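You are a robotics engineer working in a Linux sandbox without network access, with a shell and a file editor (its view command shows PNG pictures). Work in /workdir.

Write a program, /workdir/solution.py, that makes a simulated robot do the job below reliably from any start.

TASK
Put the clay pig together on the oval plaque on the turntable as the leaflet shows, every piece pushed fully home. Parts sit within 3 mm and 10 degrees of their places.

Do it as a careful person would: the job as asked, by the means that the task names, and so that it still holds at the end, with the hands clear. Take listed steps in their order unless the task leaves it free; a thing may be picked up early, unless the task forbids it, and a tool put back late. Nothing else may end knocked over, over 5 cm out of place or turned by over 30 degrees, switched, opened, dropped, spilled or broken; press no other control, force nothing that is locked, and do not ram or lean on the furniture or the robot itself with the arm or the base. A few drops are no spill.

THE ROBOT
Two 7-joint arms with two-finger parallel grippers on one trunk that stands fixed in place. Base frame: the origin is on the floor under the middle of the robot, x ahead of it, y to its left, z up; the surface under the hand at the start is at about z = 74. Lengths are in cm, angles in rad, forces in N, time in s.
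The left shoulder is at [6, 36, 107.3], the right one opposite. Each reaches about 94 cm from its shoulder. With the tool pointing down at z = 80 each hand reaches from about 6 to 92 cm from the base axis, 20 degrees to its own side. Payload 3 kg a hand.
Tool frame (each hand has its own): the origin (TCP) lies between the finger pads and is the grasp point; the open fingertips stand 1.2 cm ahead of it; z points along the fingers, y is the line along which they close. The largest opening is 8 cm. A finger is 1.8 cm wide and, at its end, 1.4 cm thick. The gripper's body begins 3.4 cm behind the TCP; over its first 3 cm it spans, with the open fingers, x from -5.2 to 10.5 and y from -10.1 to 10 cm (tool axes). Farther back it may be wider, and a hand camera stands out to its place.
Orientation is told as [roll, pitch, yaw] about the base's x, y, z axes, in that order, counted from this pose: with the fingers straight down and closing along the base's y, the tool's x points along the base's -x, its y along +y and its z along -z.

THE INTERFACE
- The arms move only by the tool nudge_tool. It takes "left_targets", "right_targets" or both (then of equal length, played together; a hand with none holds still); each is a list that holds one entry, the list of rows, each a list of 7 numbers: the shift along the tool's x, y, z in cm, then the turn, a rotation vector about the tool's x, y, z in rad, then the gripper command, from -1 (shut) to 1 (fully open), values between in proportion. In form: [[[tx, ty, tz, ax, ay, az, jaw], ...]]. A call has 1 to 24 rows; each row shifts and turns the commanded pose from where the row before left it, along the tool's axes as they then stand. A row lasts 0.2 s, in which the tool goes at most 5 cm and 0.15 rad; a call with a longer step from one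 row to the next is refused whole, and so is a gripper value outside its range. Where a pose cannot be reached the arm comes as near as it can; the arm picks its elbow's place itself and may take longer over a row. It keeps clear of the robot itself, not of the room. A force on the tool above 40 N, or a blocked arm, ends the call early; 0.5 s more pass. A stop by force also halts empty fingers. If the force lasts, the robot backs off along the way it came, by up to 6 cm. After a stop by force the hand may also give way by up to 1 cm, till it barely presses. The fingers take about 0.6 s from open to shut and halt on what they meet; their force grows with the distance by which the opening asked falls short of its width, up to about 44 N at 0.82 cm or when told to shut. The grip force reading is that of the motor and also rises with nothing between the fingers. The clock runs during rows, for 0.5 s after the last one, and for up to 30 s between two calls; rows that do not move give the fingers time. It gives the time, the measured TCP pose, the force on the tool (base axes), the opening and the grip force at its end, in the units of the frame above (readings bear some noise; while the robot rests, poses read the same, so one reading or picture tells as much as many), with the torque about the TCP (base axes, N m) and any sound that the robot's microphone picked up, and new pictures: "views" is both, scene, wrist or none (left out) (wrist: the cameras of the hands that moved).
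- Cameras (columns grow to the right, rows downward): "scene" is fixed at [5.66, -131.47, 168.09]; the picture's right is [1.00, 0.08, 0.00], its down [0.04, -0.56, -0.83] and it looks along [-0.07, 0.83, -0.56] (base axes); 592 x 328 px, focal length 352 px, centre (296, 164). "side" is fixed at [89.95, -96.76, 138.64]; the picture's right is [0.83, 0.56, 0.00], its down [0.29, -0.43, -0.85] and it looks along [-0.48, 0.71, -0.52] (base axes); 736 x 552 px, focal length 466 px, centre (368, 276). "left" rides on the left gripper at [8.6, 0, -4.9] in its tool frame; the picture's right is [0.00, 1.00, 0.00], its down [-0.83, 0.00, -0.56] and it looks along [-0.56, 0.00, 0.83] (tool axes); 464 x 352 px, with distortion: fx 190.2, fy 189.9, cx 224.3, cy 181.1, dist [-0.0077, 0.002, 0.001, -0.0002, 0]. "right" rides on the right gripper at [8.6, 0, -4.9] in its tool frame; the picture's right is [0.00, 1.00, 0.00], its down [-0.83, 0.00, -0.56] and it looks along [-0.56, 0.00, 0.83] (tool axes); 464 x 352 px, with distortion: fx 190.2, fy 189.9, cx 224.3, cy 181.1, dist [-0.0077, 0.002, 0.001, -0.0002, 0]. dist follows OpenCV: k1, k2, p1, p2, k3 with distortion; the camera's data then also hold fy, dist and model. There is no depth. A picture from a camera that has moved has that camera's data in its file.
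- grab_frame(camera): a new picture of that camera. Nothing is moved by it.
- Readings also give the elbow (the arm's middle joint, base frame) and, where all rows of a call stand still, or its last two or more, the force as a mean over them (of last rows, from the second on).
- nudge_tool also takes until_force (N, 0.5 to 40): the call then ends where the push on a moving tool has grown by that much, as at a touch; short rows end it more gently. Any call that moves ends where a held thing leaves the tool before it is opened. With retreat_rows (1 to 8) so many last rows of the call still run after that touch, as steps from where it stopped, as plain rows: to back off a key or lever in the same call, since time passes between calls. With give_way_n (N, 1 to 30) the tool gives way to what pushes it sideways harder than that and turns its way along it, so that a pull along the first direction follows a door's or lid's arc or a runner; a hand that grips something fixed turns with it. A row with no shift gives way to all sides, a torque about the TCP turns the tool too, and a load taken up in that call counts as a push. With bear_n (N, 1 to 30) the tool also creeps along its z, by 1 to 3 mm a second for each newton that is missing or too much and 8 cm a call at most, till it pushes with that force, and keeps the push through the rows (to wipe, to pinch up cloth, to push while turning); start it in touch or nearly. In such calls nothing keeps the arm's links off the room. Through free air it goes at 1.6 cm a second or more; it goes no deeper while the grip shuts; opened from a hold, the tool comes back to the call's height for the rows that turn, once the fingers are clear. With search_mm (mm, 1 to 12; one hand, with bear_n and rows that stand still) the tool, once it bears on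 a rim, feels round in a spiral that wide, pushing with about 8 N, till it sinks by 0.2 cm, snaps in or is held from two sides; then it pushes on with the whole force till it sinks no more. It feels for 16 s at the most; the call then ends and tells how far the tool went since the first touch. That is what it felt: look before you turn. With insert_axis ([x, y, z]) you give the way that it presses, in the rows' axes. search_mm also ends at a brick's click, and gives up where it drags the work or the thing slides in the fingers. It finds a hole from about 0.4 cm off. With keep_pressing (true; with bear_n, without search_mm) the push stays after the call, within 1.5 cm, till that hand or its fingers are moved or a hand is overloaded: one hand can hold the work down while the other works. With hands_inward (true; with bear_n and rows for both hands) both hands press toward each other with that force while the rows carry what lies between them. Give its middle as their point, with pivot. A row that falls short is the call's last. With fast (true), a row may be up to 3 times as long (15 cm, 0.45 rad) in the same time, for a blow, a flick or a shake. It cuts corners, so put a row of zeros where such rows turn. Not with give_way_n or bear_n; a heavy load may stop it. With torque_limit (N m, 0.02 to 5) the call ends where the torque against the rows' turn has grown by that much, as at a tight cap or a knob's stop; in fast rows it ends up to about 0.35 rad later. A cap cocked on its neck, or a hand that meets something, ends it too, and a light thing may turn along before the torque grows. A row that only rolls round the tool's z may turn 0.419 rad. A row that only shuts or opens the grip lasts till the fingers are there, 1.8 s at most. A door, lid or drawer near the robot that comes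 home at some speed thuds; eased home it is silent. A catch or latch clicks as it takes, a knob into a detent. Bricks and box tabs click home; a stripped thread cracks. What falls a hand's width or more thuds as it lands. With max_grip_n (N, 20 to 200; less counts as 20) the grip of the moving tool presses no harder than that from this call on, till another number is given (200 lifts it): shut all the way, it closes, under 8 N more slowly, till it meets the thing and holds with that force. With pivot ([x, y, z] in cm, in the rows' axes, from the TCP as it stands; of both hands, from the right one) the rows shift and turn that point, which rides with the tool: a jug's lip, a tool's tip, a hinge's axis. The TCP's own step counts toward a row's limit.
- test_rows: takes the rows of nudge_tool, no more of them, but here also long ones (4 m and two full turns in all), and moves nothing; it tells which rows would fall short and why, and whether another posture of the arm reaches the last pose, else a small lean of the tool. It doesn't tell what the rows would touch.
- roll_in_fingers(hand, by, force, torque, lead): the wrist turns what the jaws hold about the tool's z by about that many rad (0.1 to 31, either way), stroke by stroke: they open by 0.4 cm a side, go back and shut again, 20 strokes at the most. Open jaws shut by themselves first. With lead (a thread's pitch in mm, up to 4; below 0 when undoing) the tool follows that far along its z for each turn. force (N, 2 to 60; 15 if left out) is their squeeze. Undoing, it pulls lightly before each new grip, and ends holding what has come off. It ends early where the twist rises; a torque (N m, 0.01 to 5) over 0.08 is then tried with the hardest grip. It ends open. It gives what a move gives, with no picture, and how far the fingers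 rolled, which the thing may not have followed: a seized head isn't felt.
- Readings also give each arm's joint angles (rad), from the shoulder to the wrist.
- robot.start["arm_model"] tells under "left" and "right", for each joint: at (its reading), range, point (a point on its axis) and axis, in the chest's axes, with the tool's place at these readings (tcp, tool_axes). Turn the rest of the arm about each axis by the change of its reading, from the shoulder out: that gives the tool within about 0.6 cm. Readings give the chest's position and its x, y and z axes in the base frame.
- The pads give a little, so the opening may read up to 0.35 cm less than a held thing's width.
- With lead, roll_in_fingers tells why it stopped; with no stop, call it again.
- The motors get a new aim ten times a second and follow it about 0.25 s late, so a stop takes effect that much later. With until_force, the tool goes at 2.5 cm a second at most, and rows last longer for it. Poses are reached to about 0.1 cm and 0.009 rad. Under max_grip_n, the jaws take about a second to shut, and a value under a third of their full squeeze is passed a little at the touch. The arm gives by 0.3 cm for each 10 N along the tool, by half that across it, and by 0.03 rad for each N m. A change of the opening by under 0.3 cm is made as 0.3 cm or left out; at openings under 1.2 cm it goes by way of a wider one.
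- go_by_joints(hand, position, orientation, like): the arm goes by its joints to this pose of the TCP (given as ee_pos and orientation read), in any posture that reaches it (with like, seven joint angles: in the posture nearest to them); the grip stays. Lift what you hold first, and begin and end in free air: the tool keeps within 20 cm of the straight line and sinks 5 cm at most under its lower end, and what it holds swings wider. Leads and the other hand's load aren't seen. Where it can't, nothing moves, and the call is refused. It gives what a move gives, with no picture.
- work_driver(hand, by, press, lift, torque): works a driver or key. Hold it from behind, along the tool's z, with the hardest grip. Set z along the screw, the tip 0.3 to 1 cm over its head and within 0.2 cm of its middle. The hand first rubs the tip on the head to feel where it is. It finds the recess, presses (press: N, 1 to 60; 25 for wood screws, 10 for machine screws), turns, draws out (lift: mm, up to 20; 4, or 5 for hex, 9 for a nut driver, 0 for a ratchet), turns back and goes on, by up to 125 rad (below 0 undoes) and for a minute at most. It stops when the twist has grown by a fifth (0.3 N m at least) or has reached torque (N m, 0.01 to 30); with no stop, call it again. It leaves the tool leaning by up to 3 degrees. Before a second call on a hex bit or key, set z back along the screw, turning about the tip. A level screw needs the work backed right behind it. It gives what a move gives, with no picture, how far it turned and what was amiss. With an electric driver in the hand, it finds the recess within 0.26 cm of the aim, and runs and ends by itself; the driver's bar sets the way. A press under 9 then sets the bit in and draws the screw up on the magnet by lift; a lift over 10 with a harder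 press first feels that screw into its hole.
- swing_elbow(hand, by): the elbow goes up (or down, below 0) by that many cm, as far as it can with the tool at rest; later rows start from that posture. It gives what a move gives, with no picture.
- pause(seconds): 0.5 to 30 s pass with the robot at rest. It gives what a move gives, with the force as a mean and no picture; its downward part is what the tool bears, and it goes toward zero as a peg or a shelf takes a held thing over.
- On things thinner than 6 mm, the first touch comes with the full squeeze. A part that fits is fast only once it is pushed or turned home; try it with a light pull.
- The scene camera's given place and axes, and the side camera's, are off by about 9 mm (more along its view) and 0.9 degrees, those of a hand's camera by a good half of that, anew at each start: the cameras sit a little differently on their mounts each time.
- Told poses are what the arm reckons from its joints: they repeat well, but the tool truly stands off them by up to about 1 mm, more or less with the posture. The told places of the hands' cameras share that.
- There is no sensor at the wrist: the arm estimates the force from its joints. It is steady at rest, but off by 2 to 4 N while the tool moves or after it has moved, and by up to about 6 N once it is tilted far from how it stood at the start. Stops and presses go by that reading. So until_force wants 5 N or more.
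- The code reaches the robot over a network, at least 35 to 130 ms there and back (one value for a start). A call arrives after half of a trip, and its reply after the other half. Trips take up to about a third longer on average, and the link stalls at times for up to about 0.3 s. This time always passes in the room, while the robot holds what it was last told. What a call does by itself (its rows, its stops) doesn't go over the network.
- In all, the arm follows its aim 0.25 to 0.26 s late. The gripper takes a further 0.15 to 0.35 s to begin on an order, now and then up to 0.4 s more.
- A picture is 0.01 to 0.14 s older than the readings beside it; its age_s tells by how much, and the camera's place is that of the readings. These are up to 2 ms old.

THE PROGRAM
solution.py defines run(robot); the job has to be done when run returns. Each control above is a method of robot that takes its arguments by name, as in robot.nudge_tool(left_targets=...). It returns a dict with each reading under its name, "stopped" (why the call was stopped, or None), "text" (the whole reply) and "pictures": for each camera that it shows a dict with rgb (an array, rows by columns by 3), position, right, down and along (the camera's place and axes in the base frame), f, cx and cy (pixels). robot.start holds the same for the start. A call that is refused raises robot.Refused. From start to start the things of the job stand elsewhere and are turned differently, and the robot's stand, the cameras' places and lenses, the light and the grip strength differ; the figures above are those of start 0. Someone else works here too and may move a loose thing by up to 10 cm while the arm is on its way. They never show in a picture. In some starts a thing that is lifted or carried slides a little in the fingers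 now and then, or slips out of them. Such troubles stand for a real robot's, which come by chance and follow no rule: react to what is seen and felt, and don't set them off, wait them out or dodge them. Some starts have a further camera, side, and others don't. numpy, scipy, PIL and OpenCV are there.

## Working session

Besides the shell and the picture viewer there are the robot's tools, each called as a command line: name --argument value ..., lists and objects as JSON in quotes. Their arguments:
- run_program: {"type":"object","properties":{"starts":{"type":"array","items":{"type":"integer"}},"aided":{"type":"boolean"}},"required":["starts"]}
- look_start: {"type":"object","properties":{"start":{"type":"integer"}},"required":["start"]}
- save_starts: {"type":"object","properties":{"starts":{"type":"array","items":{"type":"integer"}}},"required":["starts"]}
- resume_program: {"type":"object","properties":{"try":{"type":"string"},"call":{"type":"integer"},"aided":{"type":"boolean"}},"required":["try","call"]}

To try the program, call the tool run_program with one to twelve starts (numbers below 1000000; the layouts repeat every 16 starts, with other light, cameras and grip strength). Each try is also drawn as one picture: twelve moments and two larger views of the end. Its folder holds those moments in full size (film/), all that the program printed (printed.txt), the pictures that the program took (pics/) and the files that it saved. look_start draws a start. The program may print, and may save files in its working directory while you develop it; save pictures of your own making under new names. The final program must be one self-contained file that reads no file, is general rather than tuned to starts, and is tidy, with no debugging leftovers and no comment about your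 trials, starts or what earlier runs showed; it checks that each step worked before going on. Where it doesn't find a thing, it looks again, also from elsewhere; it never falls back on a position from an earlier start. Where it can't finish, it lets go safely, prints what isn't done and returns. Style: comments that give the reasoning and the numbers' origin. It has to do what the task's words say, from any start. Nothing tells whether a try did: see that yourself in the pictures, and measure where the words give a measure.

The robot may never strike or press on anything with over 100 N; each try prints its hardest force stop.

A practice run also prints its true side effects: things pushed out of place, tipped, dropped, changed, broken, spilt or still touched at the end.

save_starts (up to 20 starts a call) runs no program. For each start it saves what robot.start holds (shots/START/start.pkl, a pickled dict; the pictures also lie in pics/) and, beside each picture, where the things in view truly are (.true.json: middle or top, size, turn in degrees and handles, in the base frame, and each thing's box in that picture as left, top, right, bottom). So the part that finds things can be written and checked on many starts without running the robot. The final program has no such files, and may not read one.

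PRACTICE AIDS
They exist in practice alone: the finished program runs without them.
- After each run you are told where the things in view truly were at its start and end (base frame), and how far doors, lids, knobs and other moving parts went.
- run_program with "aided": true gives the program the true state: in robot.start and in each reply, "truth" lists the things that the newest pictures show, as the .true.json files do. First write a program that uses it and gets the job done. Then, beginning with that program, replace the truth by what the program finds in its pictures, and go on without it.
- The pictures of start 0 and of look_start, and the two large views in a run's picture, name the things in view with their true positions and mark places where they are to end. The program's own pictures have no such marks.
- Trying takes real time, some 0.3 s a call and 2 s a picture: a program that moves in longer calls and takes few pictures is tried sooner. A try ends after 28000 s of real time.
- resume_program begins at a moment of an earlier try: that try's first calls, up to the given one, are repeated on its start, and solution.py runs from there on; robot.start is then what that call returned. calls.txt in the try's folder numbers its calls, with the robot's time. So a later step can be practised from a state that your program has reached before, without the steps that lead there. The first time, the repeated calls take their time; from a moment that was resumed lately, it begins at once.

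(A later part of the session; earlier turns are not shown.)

```bash
cd /workdir; cat src/n_work.py
```

```text
# ----------------------------------------------------------------------------------------------
# Handling the parts
# ----------------------------------------------------------------------------------------------
TOUCH = 8                   # N: twice what the force reading may be off while the tool moves
STEADY_MOUNTS = belief(0.08, 0.003)     # what is left after calibration: the arms' own 1 mm
SLIDES = [(x, 0, z, 0, a * DEG, 0) for x, z, a in ((0, 0.5, 0), (0.5, 0, 0), (-0.5, 0, 0), (0, -0.5, 0),
                                                   (0, 0, 20), (0, 0, -20))]
FAR_SLIDES = grid([0, 0.6, -0.6], [0], [0, 0.6, -0.6], [0], np.arange(-60, 61, 20) * DEG, [0])
HOME = 0.06                 # a part that stands off its seat by less needs no further push
NEARLY_HOME = 0.25          # one that gets no further counts as in if it stands off by less
SAG = 7 * DEG               # of a part whose dowel sits sideways in its hole, which is 0.6 mm wider
# Of the 10 degrees that a part may be off, the snout's sag takes 9, which leaves 4 across it.
ROLL_LIMITS = {"snout": 3 * DEG, "trotter": 8 * DEG}
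PIG_FIT = 0.3               # of the pig's outline, half finds its edges at the right place, and a fifth 1 cm off it
TRIES = 30                  # moves and looks that one step may take
CAREFUL_TRIES = 6           # after so many the hand may pass 1 mm nearer to the pig, and take doubtful grips


def turned_like(goal, part):
    """The goal, turned about its axis as near to the part's pose as the part's symmetry allows."""
    roll, turns = roll_of(inverse(goal) @ part.T), KINDS[part.kind].turns
    return goal @ pose(about(2, np.round(roll * turns / (2 * np.pi)) * 2 * np.pi / turns if turns else roll))


def is_upright(goal):
    return goal[2, 2] > 0.98


def is_askew(goal, off):
    """Whether a dowel is off its hole's direction, or rolled, by more than the pictures may be wrong."""
    return not is_upright(goal) and turn_between(off, np.eye(4)) > 2.5 * DEG


class Job(Lookout):
    def __init__(self, rig):
        super().__init__(rig)
        self.seated = {}            # the part on each finished step's seat
        self.inspected = []         # the loose parts that have been looked at closely
        self.lost_near = None       # where a part has to be looked for
        self.hunts = 0              # searches since a part was last found
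        self.proofs = []            # the step whose part is still to be looked at closely, once for each try
        self.tries = collections.Counter()
        self.pig_moved = False
        self.spins = 0              # how often the plate has been turned back
        self.load_share = 1         # of the held part's outline, so much lay on edges in the last pictures
        self.load_shows = True      # and they bore its pose out, along the hand's own sight as well
        self.regrip = False         # the held part has to be put down and taken anew
        self.slid = None            # the kind of part for which the turntable has been slid aside, till it is fetched

    def host(self, index):
        return next(thing for thing in [self.room.plaque] + self.room.built if thing.kind == STEPS[index][1])

    def goal(self, index):
        return self.host(index).T @ STEPS[index][2]

    def holder(self):
        return next((hand for hand in HANDS if self.rig.load[hand]), None)

    def held(self, hand):
        """The hand's load where it now is."""
        load = self.rig.load[hand]
        return thing_at(load.kind, self.rig.tool(hand) @ load.T)

    def loads(self):
        return [self.held(hand) for hand in HANDS if self.rig.load[hand]]

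    # Picking up and putting down

    def fetch(self, plan):
        """Picks a loose part up, and finds how it lies in the fingers."""
        rig, hand, part, reach = self.rig, plan.hand, plan.part, plan.pick
        rig.park(other(hand))
        rig.jaws(hand, reach.opening)
        rig.approach(hand, reach)
        grip, seen = inverse(part.T) @ reach.T, part.T
        self.confirm(part, [self.eyes.take(hand)])
        if np.linalg.norm(middle(part) - place(seen, part.solids[0].middle)) > 0.3:
            self.inspected = [thing for thing in self.inspected if thing is not part]
            raise Setback(f"the {part.kind} has moved a little")
        part.T = seen
        landed = rig.glide(hand, reach.T, pace=1, until_force=TOUCH)
        if landed:
            rig.jaws(hand, 0)
        self.room.loose.remove(part)
        if not landed or abs(rig.gap(hand) + 0.1 - plan.width) > 0.4:
            rig.jaws(hand, reach.opening)
            rig.glide(hand, reach.entry)
            self.room.failed.append(reach.T)
            raise Setback(f"the grip on the {part.kind} failed", middle(part))
        # The fingers draw it to the middle between them, but leave it where it was along them.
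        rig.load[hand] = thing_at(part.kind, inverse(rig.tool(hand)) @ part.T)
        rig.load[hand].T[1, 3] = inverse(grip)[1, 3]
        rig.glide(hand, reach.entry, pace=1.5)
        self.slid = None if self.slid == part.kind else self.slid
        self.gauge_load(hand, [self.eyes.take(hand)], 0.1)

    def still_holds(self, hand):
        if self.rig.gap(hand) < 0.5:
            part, self.rig.load[hand] = self.held(hand), None
            raise Setback(f"the {part.kind} slipped out", middle(part))

    def gauge_load(self, hand, views, doubt):
        """Finds how the part lies in the fingers. Doubt scales how far it may be off from what is known;
        it is free to be far off only where that explains the pictures clearly better: then it has slid."""
        self.still_holds(hand)
        rig, part = self.rig, self.held(hand)
        axes, others, fill = rig.tool(hand)[:3, :3], self.beside(part), KINDS[part.kind].fill
        across = doubt < 1 or len(views) < 2 or self.place_along_sight(part, views, others)
        known, loosely = part.T, belief((0.15, 0.03, 0.15), (0.03, 0.1, 0.06), axes)
        share, _ = refit(part, views, others, belief((0.06, 0.03, 0.06), (0.015, 0.02, 0.03), axes) / doubt ** 2)
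        for moves, needed in ((SLIDES, 0.65), (FAR_SLIDES, 0.45 * fill * (doubt >= 1))):
            slid = thing_at(part.kind, known)
            better = share < needed and refit(slid, views, others, loosely, moves @ np.kron(np.eye(2), axes).T)[0]
            if better > max(share + 0.15, 0.55 * fill):
                part, share = slid, better
        self.load_share = share / fill
        self.load_shows = across and self.load_share > 0.45
        if doubt >= 1 and KINDS[part.kind].turns:
            refit(part, views, others, belief(0.03, (0.01, 0.01, 0.05), part.T[:3, :3]))
        if part.kind in MARKED and (doubt >= 1 or part.kind == "snout"):
            read_tokens(part, views, others)
        rig.load[hand].T = inverse(rig.tool(hand)) @ part.T

    def place_along_sight(self, part, views, others):
        """The hand's own picture, the first, cannot show a slide along its sight, so the other ones have to.
        Tells whether they bear the part out, where it was or else where it has been put."""
        seen, least = thing_at(part.kind, part.T), 0.25 * KINDS[part.kind].fill
        share, count = refit(seen, views[1:], others, belief(0.1, 0.02))
        if share > least or count < 15:
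            return True
        moves = np.outer(np.linspace(-1.2, 1.2, 9), np.r_[unit(middle(part) - views[0].T[:3, 3]), 0, 0, 0])
        seen.T = part.T
        better, _ = refit(seen, views[1:], others, belief(0.1, 0.02), moves)
        part.T = seen.T if better > share + least else part.T
        return better > share + least

    def release(self, hand, away):
        """Opens the fingers, wider where there is room, and draws the hand back to that pose."""
        rig = self.rig
        room = self.room.clearance(blend(rig.tool(hand), away, np.linspace(0, 1, 5)), rig.gap(hand) + 2 * LET_GO)
        rig.jaws(hand, rig.gap(hand) + LET_GO * (2 if room.min() > 0.3 else 1))
        rig.load[hand], self.regrip = None, False
        rig.glide(hand, away, pace=1.5)

    def lay_down(self, hand, reach=None):
        """Puts the held part down on a free spot."""
        rig, room, load = self.rig, self.room, self.rig.load[hand]
        if not reach:
            rot = tippings(load.kind, pose(TOOL_DOWN)[None], load.T[None], rig.gap(hand) + LET_GO)[0][0]
            reach = (find_rest(rig, hand, self.held(hand), load.T, rot, rig.gap(hand) + LET_GO)
                     or find_rest(rig, hand, self.held(hand), load.T, TOOL_DOWN, rig.gap(hand) + LET_GO))
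        if not reach:
            raise Setback(f"there is no place for the {load.kind}")
        rig.approach(hand, reach)
        self.gauge_load(hand, [self.eyes.take(hand)], 0.1)
        part = self.held(hand)
        lowest = np.r_[place(part.T, skin(part)), place(rig.tool(hand), gripper_skin(reach.opening))][:, 2].min()
        rig.glide(hand, shifted(rig.aim[hand], (room.floor(middle(part)) - lowest) * EZ), pace=1, until_force=TOUCH)
        part = self.held(hand)
        self.release(hand, reach.entry)
        if unhandiness(part.kind, part.T[:3, :3]) < TIPS_OVER:
            room.loose.append(settled(room, part.kind, part.T))
        else:
            self.search(middle(part), 4)

    def shift(self, plan):
        self.fetch(plan)
        self.lay_down(plan.hand, plan.seat)

    # Seating

    def gauge_seat(self, views, index):
        """Where the seat is. The plaque lies loose on a plate that spins, so it is fitted anew each time,
        with all that is on it; then body or head by itself, which has 3 degrees of play on the rod."""
        room, host, others = self.room, self.host(index), self.room.furniture() + self.loads()
        found, count = fit([room.plaque], views, others, [ON_THE_PLATE], (8, 4, 2), STEADY_MOUNTS, room.built)[0]
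        # Plaque, body and head fit nearly as well when turned; the apple and the rod stand out by colour.
        # Of their 500 pixels or so, up to 80 may be wrong along the edge of a part that stands before them.
        marks = [Thing("rod", room.plaque.solids[1:2], room.plaque.T)] if not room.built else room.built[1:2]
        votes = [colour_votes(thing, views, others + [t for t in room.things() if t is not thing], room.meets_table)
                 for thing in marks]
        if found < 0.8 * PIG_FIT * (count - 50) or any(no > max(1.5 * yes, 110) for yes, no in votes):
            self.pig_moved = True
            raise Setback("the pig is not where it was")
        if host is room.plaque:
            return self.goal(index)
        seen = thing_at(host.kind, host.T)
        fit([seen], views, others + [thing for thing in room.things() if thing is not host],
            [belief(0.05, (0.01, 0.01, 0.03))], (3, 1.5))
        host.T = host.T @ pose(about(2, roll_of(inverse(host.T) @ seen.T)))
        return seen.T @ STEPS[index][2]

    def gauge(self, hand, index, watchers, doubt=0.4, earlier=()):
        """The cameras measure the held part against its seat. Returns the seat, turned as the part is
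        where that makes no difference, and the part's pose in its frame."""
        self.still_holds(hand)
        views = [self.eyes.take(watcher) for watcher in watchers] + list(earlier)
        try:
            goal = self.gauge_seat(views, index)
        except Setback:     # the part may be partly in, so it comes straight out before the hand goes elsewhere
            part = self.held(hand)
            short = KINDS[part.kind].stroke + STAND_OFF - (inverse(self.goal(index)) @ part.T)[2, 3]
            self.rig.glide(hand, shifted(self.rig.aim[hand], max(short, 0) * part.T[:3, 2]), pace=1)
            raise
        self.gauge_load(hand, views, doubt)
        goal = turned_like(goal, self.held(hand))
        return goal, inverse(goal) @ self.held(hand).T

    def line_up(self, hand, index, watchers, goal, off, target):
        """Brings the held part to the target pose, in its seat's frame. The arm stops up to 1 mm off its
        aim, so the aim moves by what is missing; of the last 2 mm only by most, as the joints stick and slip."""
        rig = self.rig
        for _ in range(4):
            share = 0.7 if np.linalg.norm((off - target)[:3, 3]) < 0.2 else 1
            rig.glide(hand, goal @ blend(off, target, [share])[0] @ inverse(goal @ off) @ rig.aim[hand], pace=0.6,
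                      until_force=TOUCH)
            goal, off = self.gauge(hand, index, watchers)
            if np.linalg.norm((off - target)[:2, 3]) < 0.085 and turn_between(off, target) < 3 * DEG:
                break
        return goal, off

    def slide_on(self, hand, index, watchers, goal, off, height):
        """Moves the held part along its seat's axis to that height, and measures again. Where the plate has
        spun under the push, the part turns after it, about the piece of its dowel that is in the hole."""
        rig, aim = self.rig, self.rig.aim[hand]
        if is_askew(goal, off):
            pivot = place(goal @ off, -(DOWEL + off[2, 3]) / 2 * EZ)
            aim = pose(goal[:3, :3] @ (goal @ off)[:3, :3].T, pivot) @ shifted(aim, -pivot)
        rig.glide(hand, shifted(aim, (height - off[2, 3]) * goal[:3, 2]), pace=0.5, until_force=TOUCH)
        return self.gauge(hand, index, watchers)

    def push_home(self, hand, index, watchers, goal, off):
        """Pushes till the part is home or gets no further. From the side, the pig gives way to less force
        than the arm can feel, so there it goes by short steps and only the pictures tell."""
        stroke, stride = KINDS[STEPS[index][0]].stroke, 10 if is_upright(goal) else 0.45
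        height = stroke - min(stride, 0.7)
        for _ in range(6):
            before = min(off[2, 3], stroke + 0.15)
            goal, off = self.slide_on(hand, index, watchers, goal, off, height)
            if off[2, 3] < HOME or before - off[2, 3] < min(0.35 * (before - height), 0.5):
                break
            height = max(off[2, 3] - stride, -HOME / 2)
        for _ in range(2):
            if off[2, 3] < NEARLY_HOME and is_askew(goal, off):
                goal, off = self.slide_on(hand, index, watchers, goal, off, min(off[2, 3], 0))
        return goal, off

    def seat(self, hand, index, reach):
        """Puts the held part on its seat while the other hand looks on from the side."""
        rig, kind, views = self.rig, STEPS[index][0], []
        stroke = KINDS[kind].stroke
        rig.approach(hand, reach)
        self.still_holds(hand)
        points = place(self.goal(index), lathe([(0.3, 0.6), (stroke + 0.3, 0.6), (stroke + 1.5, 0.8)], sides=4))
        for _ in range(3):
            self.eyes.study(other(hand), points, views, np.array([19, 23, 28]) + stroke / 3, 18 + 6 * len(views), most=1,
                            pitches=LOW_PITCHES, busy=reach.run[:-1])
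            watchers = [hand] + [other(hand)] * bool(views)
            goal, off = self.gauge(hand, index, watchers, 1, views[:-1])
            if self.load_shows:
                break
        self.regrip = self.load_share < 0.25 and not rig.daring     # a blind push could knock it out of the fingers
        if self.regrip or turn_between(off, np.eye(4)) > 12 * DEG or np.linalg.norm(off[:2, 3]) > 0.8:
            raise Setback(f"the {kind} has shifted in the fingers")
        # A miss is most likely along the sight of the hand's own camera, so further tries begin that way.
        # They also lean by 1.5 degrees, which frees a part that binds on the rod.
        sight = unit((place(inverse(goal) @ rig.tool(hand), self.eyes.mounts[hand][:3, 3]) - off[:3, 3]) * (1, 1, 0))
        stood = self.room.plaque.T[:3, 3]
        for aside in (0 * sight, 0 * sight, sight, -sight, np.cross(EZ, sight), np.cross(sight, EZ)):
            target = pose(turn(1.5 * DEG * np.cross(EZ, aside)), 0.17 * aside + (stroke + 0.4) * EZ)
            goal, off = self.push_home(hand, index, watchers, *self.line_up(hand, index, watchers, goal, off, target))
            if off[2, 3] < NEARLY_HOME and np.linalg.norm(off[:2, 3]) < 0.5:
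                return self.let_go(hand, index, watchers)
            self.slide_on(hand, index, watchers, goal, off, stroke + 0.8)
            goal, off = self.gauge(hand, index, watchers, 1)
            if np.linalg.norm(self.room.plaque.T[:3, 3] - stood) > 1.2:     # each miss shoves the pig on
                break
        self.regrip = True
        raise Setback(f"the {kind} does not go home")

    def let_go(self, hand, index, watchers):
        rig, goal = self.rig, turned_like(self.goal(index), self.held(hand))
        part, pivot = thing_at(STEPS[index][0], goal), place(goal, -DOWEL / 2 * EZ)
        if not is_upright(goal):
            # A dowel that is let go against its hole's side rolls down it, so it is laid on the bottom first.
            # It also gets the 1 mm that the pictures may miss; not an ear, where that would spin the plate.
            by = 0.13 * EZ if part.kind == "ear" else 0.07 * EZ + 0.09 * goal[:3, 2]
            rig.glide(hand, shifted(rig.aim[hand], -by), until_force=TOUCH)
            part.T = pose(turn(SAG * unit(np.cross(EZ, goal[:3, 2]))), pivot) @ shifted(goal, -pivot)
        self.release(hand, shifted(rig.aim[hand], (KINDS[part.kind].stroke + STAND_OFF) * goal[:3, 2]))
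        self.seated[index] = part
        self.room.built.append(part)
        views = [self.eyes.take(watcher) for watcher in watchers]
        self.proofs = [index] * 6 * (part.kind in MARKED)
        rig.park(other(hand))
        self.check(index, views)

    def check(self, index, views):
        """Makes sure that a part has stayed on its seat; if need be by looks at where it hides the hole."""
        room, part, goal = self.room, self.seated[index], self.goal(index)
        for distances in ((), (14, 18), (18, 23)):
            if distances:
                more = self.look(place(goal, [0.3 * EZ]), distances, 14, [part], goal[None, :3, 2], most=1,
                                 pitches=LOW_PITCHES)
                fit([room.plaque], more, room.furniture(), [ON_THE_PLATE], (4, 2), riders=room.built)
                views = views + more
            yes, no = colour_votes(part, views, self.beside(part), room.meets_table)
            if yes > max(10, 2.5 * no):
                return
        if no > max(yes, 12):
            room.built.remove(self.seated.pop(index))
            raise Setback(f"the {part.kind} is not on its seat", middle(part))

    def prove(self, index):
        """A part rolls a little as it is let go and sags. So a snout or trotter gets a close look from the
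        front, and is turned on its seat if its marks are off."""
        rig, part = self.rig, self.seated[index]
        points, normals = tokens(thing_at(part.kind, self.goal(index)))
        views = self.look(points[:1], (12, 15), 19, [part], normals[:1], most=1 + (part.kind == "snout"),
                          pitches=LOW_PITCHES)
        goal = self.gauge_seat(views, index)
        (read_nostrils if part.kind == "snout" else read_cleft)(part, views, self.beside(part))
        roll = roll_of(inverse(part.T) @ turned_like(goal, part))
        plans = (plan_twist(rig, part, share * roll) for share in (1, 0.5, 0.25))
        plan = next(filter(None, plans), None) if abs(roll) > ROLL_LIMITS[part.kind] else None
        if not plan:
            return self.proofs.clear()
        hand = plan.hand
        rig.park(other(hand))
        rig.jaws(hand, plan.pick.opening)
        rig.approach(hand, plan.pick)
        if rig.glide(hand, plan.pick.T, pace=1, until_force=TOUCH):
            rig.jaws(hand, 0)
            rig.glide(hand, plan.seat.T, shifted(plan.seat.T, -HOME * part.T[:3, 2]), until_force=TOUCH)
            part.T = plan.seat.T @ inverse(plan.pick.T) @ part.T
        self.release(hand, shifted(rig.aim[hand], (DOWEL + STAND_OFF) * part.T[:3, 2]))
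        self.check(index, [self.eyes.take(hand)])

    # The turntable

    def view_pig(self, hand):
        views, points = [], place(self.room.plaque.T, lathe([(2, 7), (9, 3.5)], sides=6))
        self.eyes.study(hand, points, views, self.rig.dice.uniform(22, 26) + np.array([0, 6]), 14, most=3)
        return views

    def locate_pig(self, views):
        """Fits the turntable, and on it the pig, which may have spun and slid. Tells whether enough of its
        outline then lies on edges; if not, both stay where they were thought to be."""
        room, others = self.room, self.room.furniture() + self.loads()
        pig, places, fits = [room.plaque] + room.built, [], []
        pig.insert(0, pig.pop(2 * (len(pig) > 2)))      # once the apple is on, the rest is reckoned from it
        stood, lay = room.turntable.T, pig[0].T
        for guess in (stood, find_turntable(views)[0]):
            seen = thing_at("turntable", guess)
            found, _ = fit([seen], views, [room.leaflet] + pig, [belief((2, 2, 0.01), 0.001)], (12, 6, 3))[0]
            places.append((found, seen.T))
        room.turntable.T = max(places, key=lambda result: result[0])[1]
        unspun = shifted(lay, (room.turntable.T - stood)[:3, 3])
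        if pig[0] is room.plaque:
            spun = find_plaque(views, room.turntable)[0]
        else:       # the apple's bearing from the plate's middle tells the spin, roughly
            at = find_apple(views, room.turntable)
            (x0, y0), (x1, y1) = np.array([unspun[:2, 3], at[:2]]) - room.turntable.T[:2, 3]
            spun = pose(about(2, np.arctan2(y1, x1) - np.arctan2(y0, x0)) @ lay[:3, :3], at)
        for guess in (spun, unspun):
            carry(pig, guess)
            for angles in ((8, -8, 16, -16, 24, -24), (4, -4)):
                moves = np.outer(angles, np.r_[0, 0, 0, EZ * DEG])
                share, _ = refit(pig[0], views, others, ON_THE_PLATE, moves, 0.55, pig[1:])
            fits.append((share, pig[0].T, room.turntable.T))
        share, T, room.turntable.T = max(fits + [(PIG_FIT, lay, stood)], key=lambda result: result[0])
        carry(pig, T)
        return share > PIG_FIT

    def find_pig(self, hand):
        with contextlib.suppress(NoWay):
            self.rig.park(other(hand))
        self.pig_moved = not self.locate_pig(self.view_pig(hand))

    def push_turntable(self, by):
        rig, room = self.rig, self.room
        hand, reach = plan_push(rig, by) or (None, None)
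        if not reach:
            raise Setback("the turntable cannot be pushed")
        rig.park(other(hand))
        rig.jaws(hand, PUSH_OPENING)
        rig.approach(hand, reach)
        if rig.glide(hand, reach.T, pace=1, until_force=TOUCH):
            rig.glide(hand, shifted(reach.T, by + PUSH_PLAY * unit(by)), pace=0.4)
            room.slide_turntable(max((rig.tool(hand) - reach.T)[:3, 3] @ unit(by) - PUSH_PLAY, 0) * unit(by))
        back = shifted(rig.aim[hand], -PUSH_PLAY * unit(by))
        rig.glide(hand, back, shifted(back, 4 * EZ))
        self.pig_moved = True
        self.find_pig(hand)

    def spin_back(self, least):
        """Turns the plate back if it has spun by more than that under the pushes. Tells whether it did."""
        rig, angle = self.rig, self.room.turn_back()
        plan = abs(angle) > least and self.spins < 6 and plan_spin(rig, angle)
        if not plan:
            return False
        (hand, reach, arc), self.spins = plan, self.spins + 1
        rig.jaws(hand, SPIN_OPENING)
        rig.approach(hand, reach)
        self.pig_moved = True
        if rig.glide(hand, reach.T, pace=1, until_force=TOUCH) and rig.stand(hand, 3, bear_n=TOUCH):
            rig.aim[hand] = reach.T     # rows are steps, so those along the arc keep the press
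            rig.glide(hand, *arc[1:], pace=0.7, bear_n=TOUCH)
        rig.glide(hand, shifted(rig.aim[hand], 4 * EZ))
        self.find_pig(hand)
        return True

    def dare(self, index):
        """Allows the step what careful planning leaves out. Tells whether that is new."""
        self.tries[index] = max(self.tries[index], CAREFUL_TRIES)
        return not self.rig.daring

    def make_room(self, index, parts):
        """None of the parts can go to the goal with one grip: moves one of them, or what is in the way."""
        rig, room = self.rig, self.room
        plan = next(filter(None, (plan_shift(rig, part, self.goal(index)) for part in parts)), None)
        # Where no way of lying would do, it is tight at the seat.
        if plan and np.isinf(plan.seat.onward) and (self.spin_back(4 * DEG) or self.dare(index)):
            return None
        if not plan:
            loose, room.loose = room.loose, parts[:1]
            hemmed_in, room.loose = plan_shift(rig, parts[0]), loose
            if not hemmed_in:
                by = plan_slide(rig, parts[0])
                if by is not None:
                    self.slid = parts[0].kind
                    return self.push_turntable(by)
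                if self.dare(index):
                    return None
                room.loose.remove(parts[0])     # most likely it does not lie as it was thought to
                raise Setback(f"the {parts[0].kind} cannot be got at", middle(parts[0]))
            near = sorted(loose, key=lambda thing: np.linalg.norm(middle(thing) - middle(parts[0])))[1:4]
            plan = next(filter(None, (plan_shift(rig, thing) for thing in near)), None)
            if not plan:
                self.dare(index)
                raise Setback(f"the {parts[0].kind} is hemmed in")
        self.shift(plan)

    # The whole job

    def advance(self, index):
        """Does the next thing that the step needs; after the last step, index is None."""
        rig, room, hand = self.rig, self.room, self.holder()
        if not self.surveyed:
            return self.take_stock()
        if self.pig_moved:
            return self.find_pig(other(hand) if hand else HANDS[self.tries[index] % 2])
        if self.lost_near is not None:
            near, self.lost_near = self.lost_near, None
            return self.search(near, 11)
        if self.proofs and self.proofs[0] in self.seated:
            return self.prove(self.proofs.pop())
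        if hand:
            wanted = index is not None and rig.load[hand].kind == STEPS[index][0] and not self.regrip
            reach = wanted and plan_seat(rig, hand, self.goal(index))
            return self.seat(hand, index, reach) if reach else self.lay_down(hand)
        if not self.slid and np.linalg.norm(room.way_back()) > 2 and plan_push(rig, room.way_back()):
            return self.push_turntable(room.way_back())
        if self.spin_back(20 * DEG):
            return None
        if index is None:
            return self.look_over()
        parts = [part for part in room.loose if part.kind == STEPS[index][0]]
        if not parts:
            return self.hunt()
        for part in parts:
            if part not in self.inspected:
                self.inspect(part)
                self.inspected.append(part)
        self.hunts = 0
        plans = filter(None, (plan_move(rig, part, self.goal(index)) for part in parts))
        plan = min(plans, key=lambda plan: plan.cost, default=None)
        if not plan:
            return self.make_room(index, parts)
        better = plan.cost > AWKWARD and self.tries[index] < 4 and plan_shift(rig, plan.part, self.goal(index))
        return self.shift(better) if better and max(better.cost, better.seat.onward + 1) < plan.cost else self.fetch(plan)

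    def hunt(self):
        """Looks for a part that has got lost, on the plate and on the table by turns. True once that is hopeless."""
        self.hunts += 1
        if self.hunts > 6:
            return True
        return self.search_plate() if self.hunts % 2 else self.find_parts(self.survey(again=True))

    def look_over(self):
        """A last look at the whole pig from both sides. True if all is in its place."""
        views = []
        for hand in HANDS:
            self.rig.park(other(hand))
            views += self.view_pig(hand)
        fit([self.room.plaque], views, self.room.furniture(), [ON_THE_PLATE], (8, 4, 2), riders=self.room.built)
        for index, part in list(self.seated.items()):
            yes, no = colour_votes(part, views, self.beside(part), self.room.meets_table)
            if no > max(yes, 12):
                self.check(index, views)
        return True

    def undone(self):
        return [index for index in range(len(STEPS)) if index not in self.seated]

    def work(self):
        self.find_furniture()
        tries = self.tries
        while True:
            index = min(self.undone(), default=None)
            tries[index] += 1
            if tries[index] > TRIES:
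                return
            self.rig.daring = 0.1 * (tries[index] > CAREFUL_TRIES)
            if tries[index] % 12 == 0:      # something has been taken for what it is not: begin afresh
                self.room.loose.clear()
            try:
                if self.advance(index) is True:
                    return
            except Setback as setback:
                print(f"Step {len(self.seated) + 1}: {setback}.")
                self.lost_near = setback.near if setback.near is not None else self.lost_near
            except ValueError as error:     # a fit or a plan that had nothing to go by
                print(f"Step {len(self.seated) + 1} could not be worked out: {error}.")

    def finish(self):
        """Puts down what is still held and takes the hands clear."""
        for _ in range(3 if self.room else 0):
            with contextlib.suppress(Setback):
                if self.holder():
                    self.lay_down(self.holder())
                for hand in HANDS:
                    self.rig.park(hand)
                return
```

```bash
cd /workdir; cat build_x; cat build_final; ls dev; cat dev/e11.py 2>/dev/null | head -120; cat dev/steps.sh
```

```text
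#!/bin/bash
cd /workdir; cat src/[a-w]_*.py dev/y_base.py dev/z_trace.py dev/$1.py > solution.py
#!/bin/bash
cd /workdir; cat src/*.py > solution.py
base.py
bench.py
cal1.py
collect.py
drops.py
e1.py
e10.py
e11.py
e12.py
e13.py
e14.py
e15.py
e2.py
e3.py
e4.py
e5.py
e6.py
e7.py
e8.py
e9.py
ed.py
env.py
ev.py
events.py
fake.py
geo.py
hard.py
judge.py
lay2.py
layouts.py
meas1.py
mk_bench.py
mk_cases.py
mk_snouts.py
mk_tape.py
mont.py
ortho0.py
plan_all.py
refusals.py
s_entry.py
sag.py
sf1.py
sf2.py
shape_data.py
shape_fit.py
shapefit.py
shares.py
show_gauge.py
show_insp.py
show_snout.py
slides.py
sph.py
spins.py
steps.sh
t_alarm.py
t_alarm2.py
t_alarm3.py
t_armcl.py
t_block.py
t_block2.py
t_block3.py
t_cleft.py
t_closed.py
t_entry.py
t_fetch.py
t_find.py
t_furn.py
t_insp2.py
t_kin.py
t_kind.py
t_l4.py
t_lean.py
t_load.py
t_nostril.py
t_off.py
t_pig.py
t_plate.py
t_rec.py
t_roll.py
t_skew.py
t_survey.py
t_trot.py
tru.py
x_base.py
y_base.py
z_trace.py
def run(robot):
    import traceback
    job=start_job(robot)
    try: job.work()
    except Exception: P(traceback.format_exc())
    try: job.finish()
    except Exception: P(traceback.format_exc())
    P('FINAL',' | '.join(f'{p.kind} '+true_off(job,p,i)[5:] for i,p in job.seated.items()))
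    P('END',len(job.room.built),job.rig.read['t'],time.process_time())
#!/bin/bash
for d in runs/$1_start*; do echo "-- ${d#*start}: $(grep -h '^ *Step\|Traceback' $d/log.txt 2>/dev/null| cut -c1-60 | sort | uniq -c | tr '\n' ';' | tr -s ' ')"; done
```

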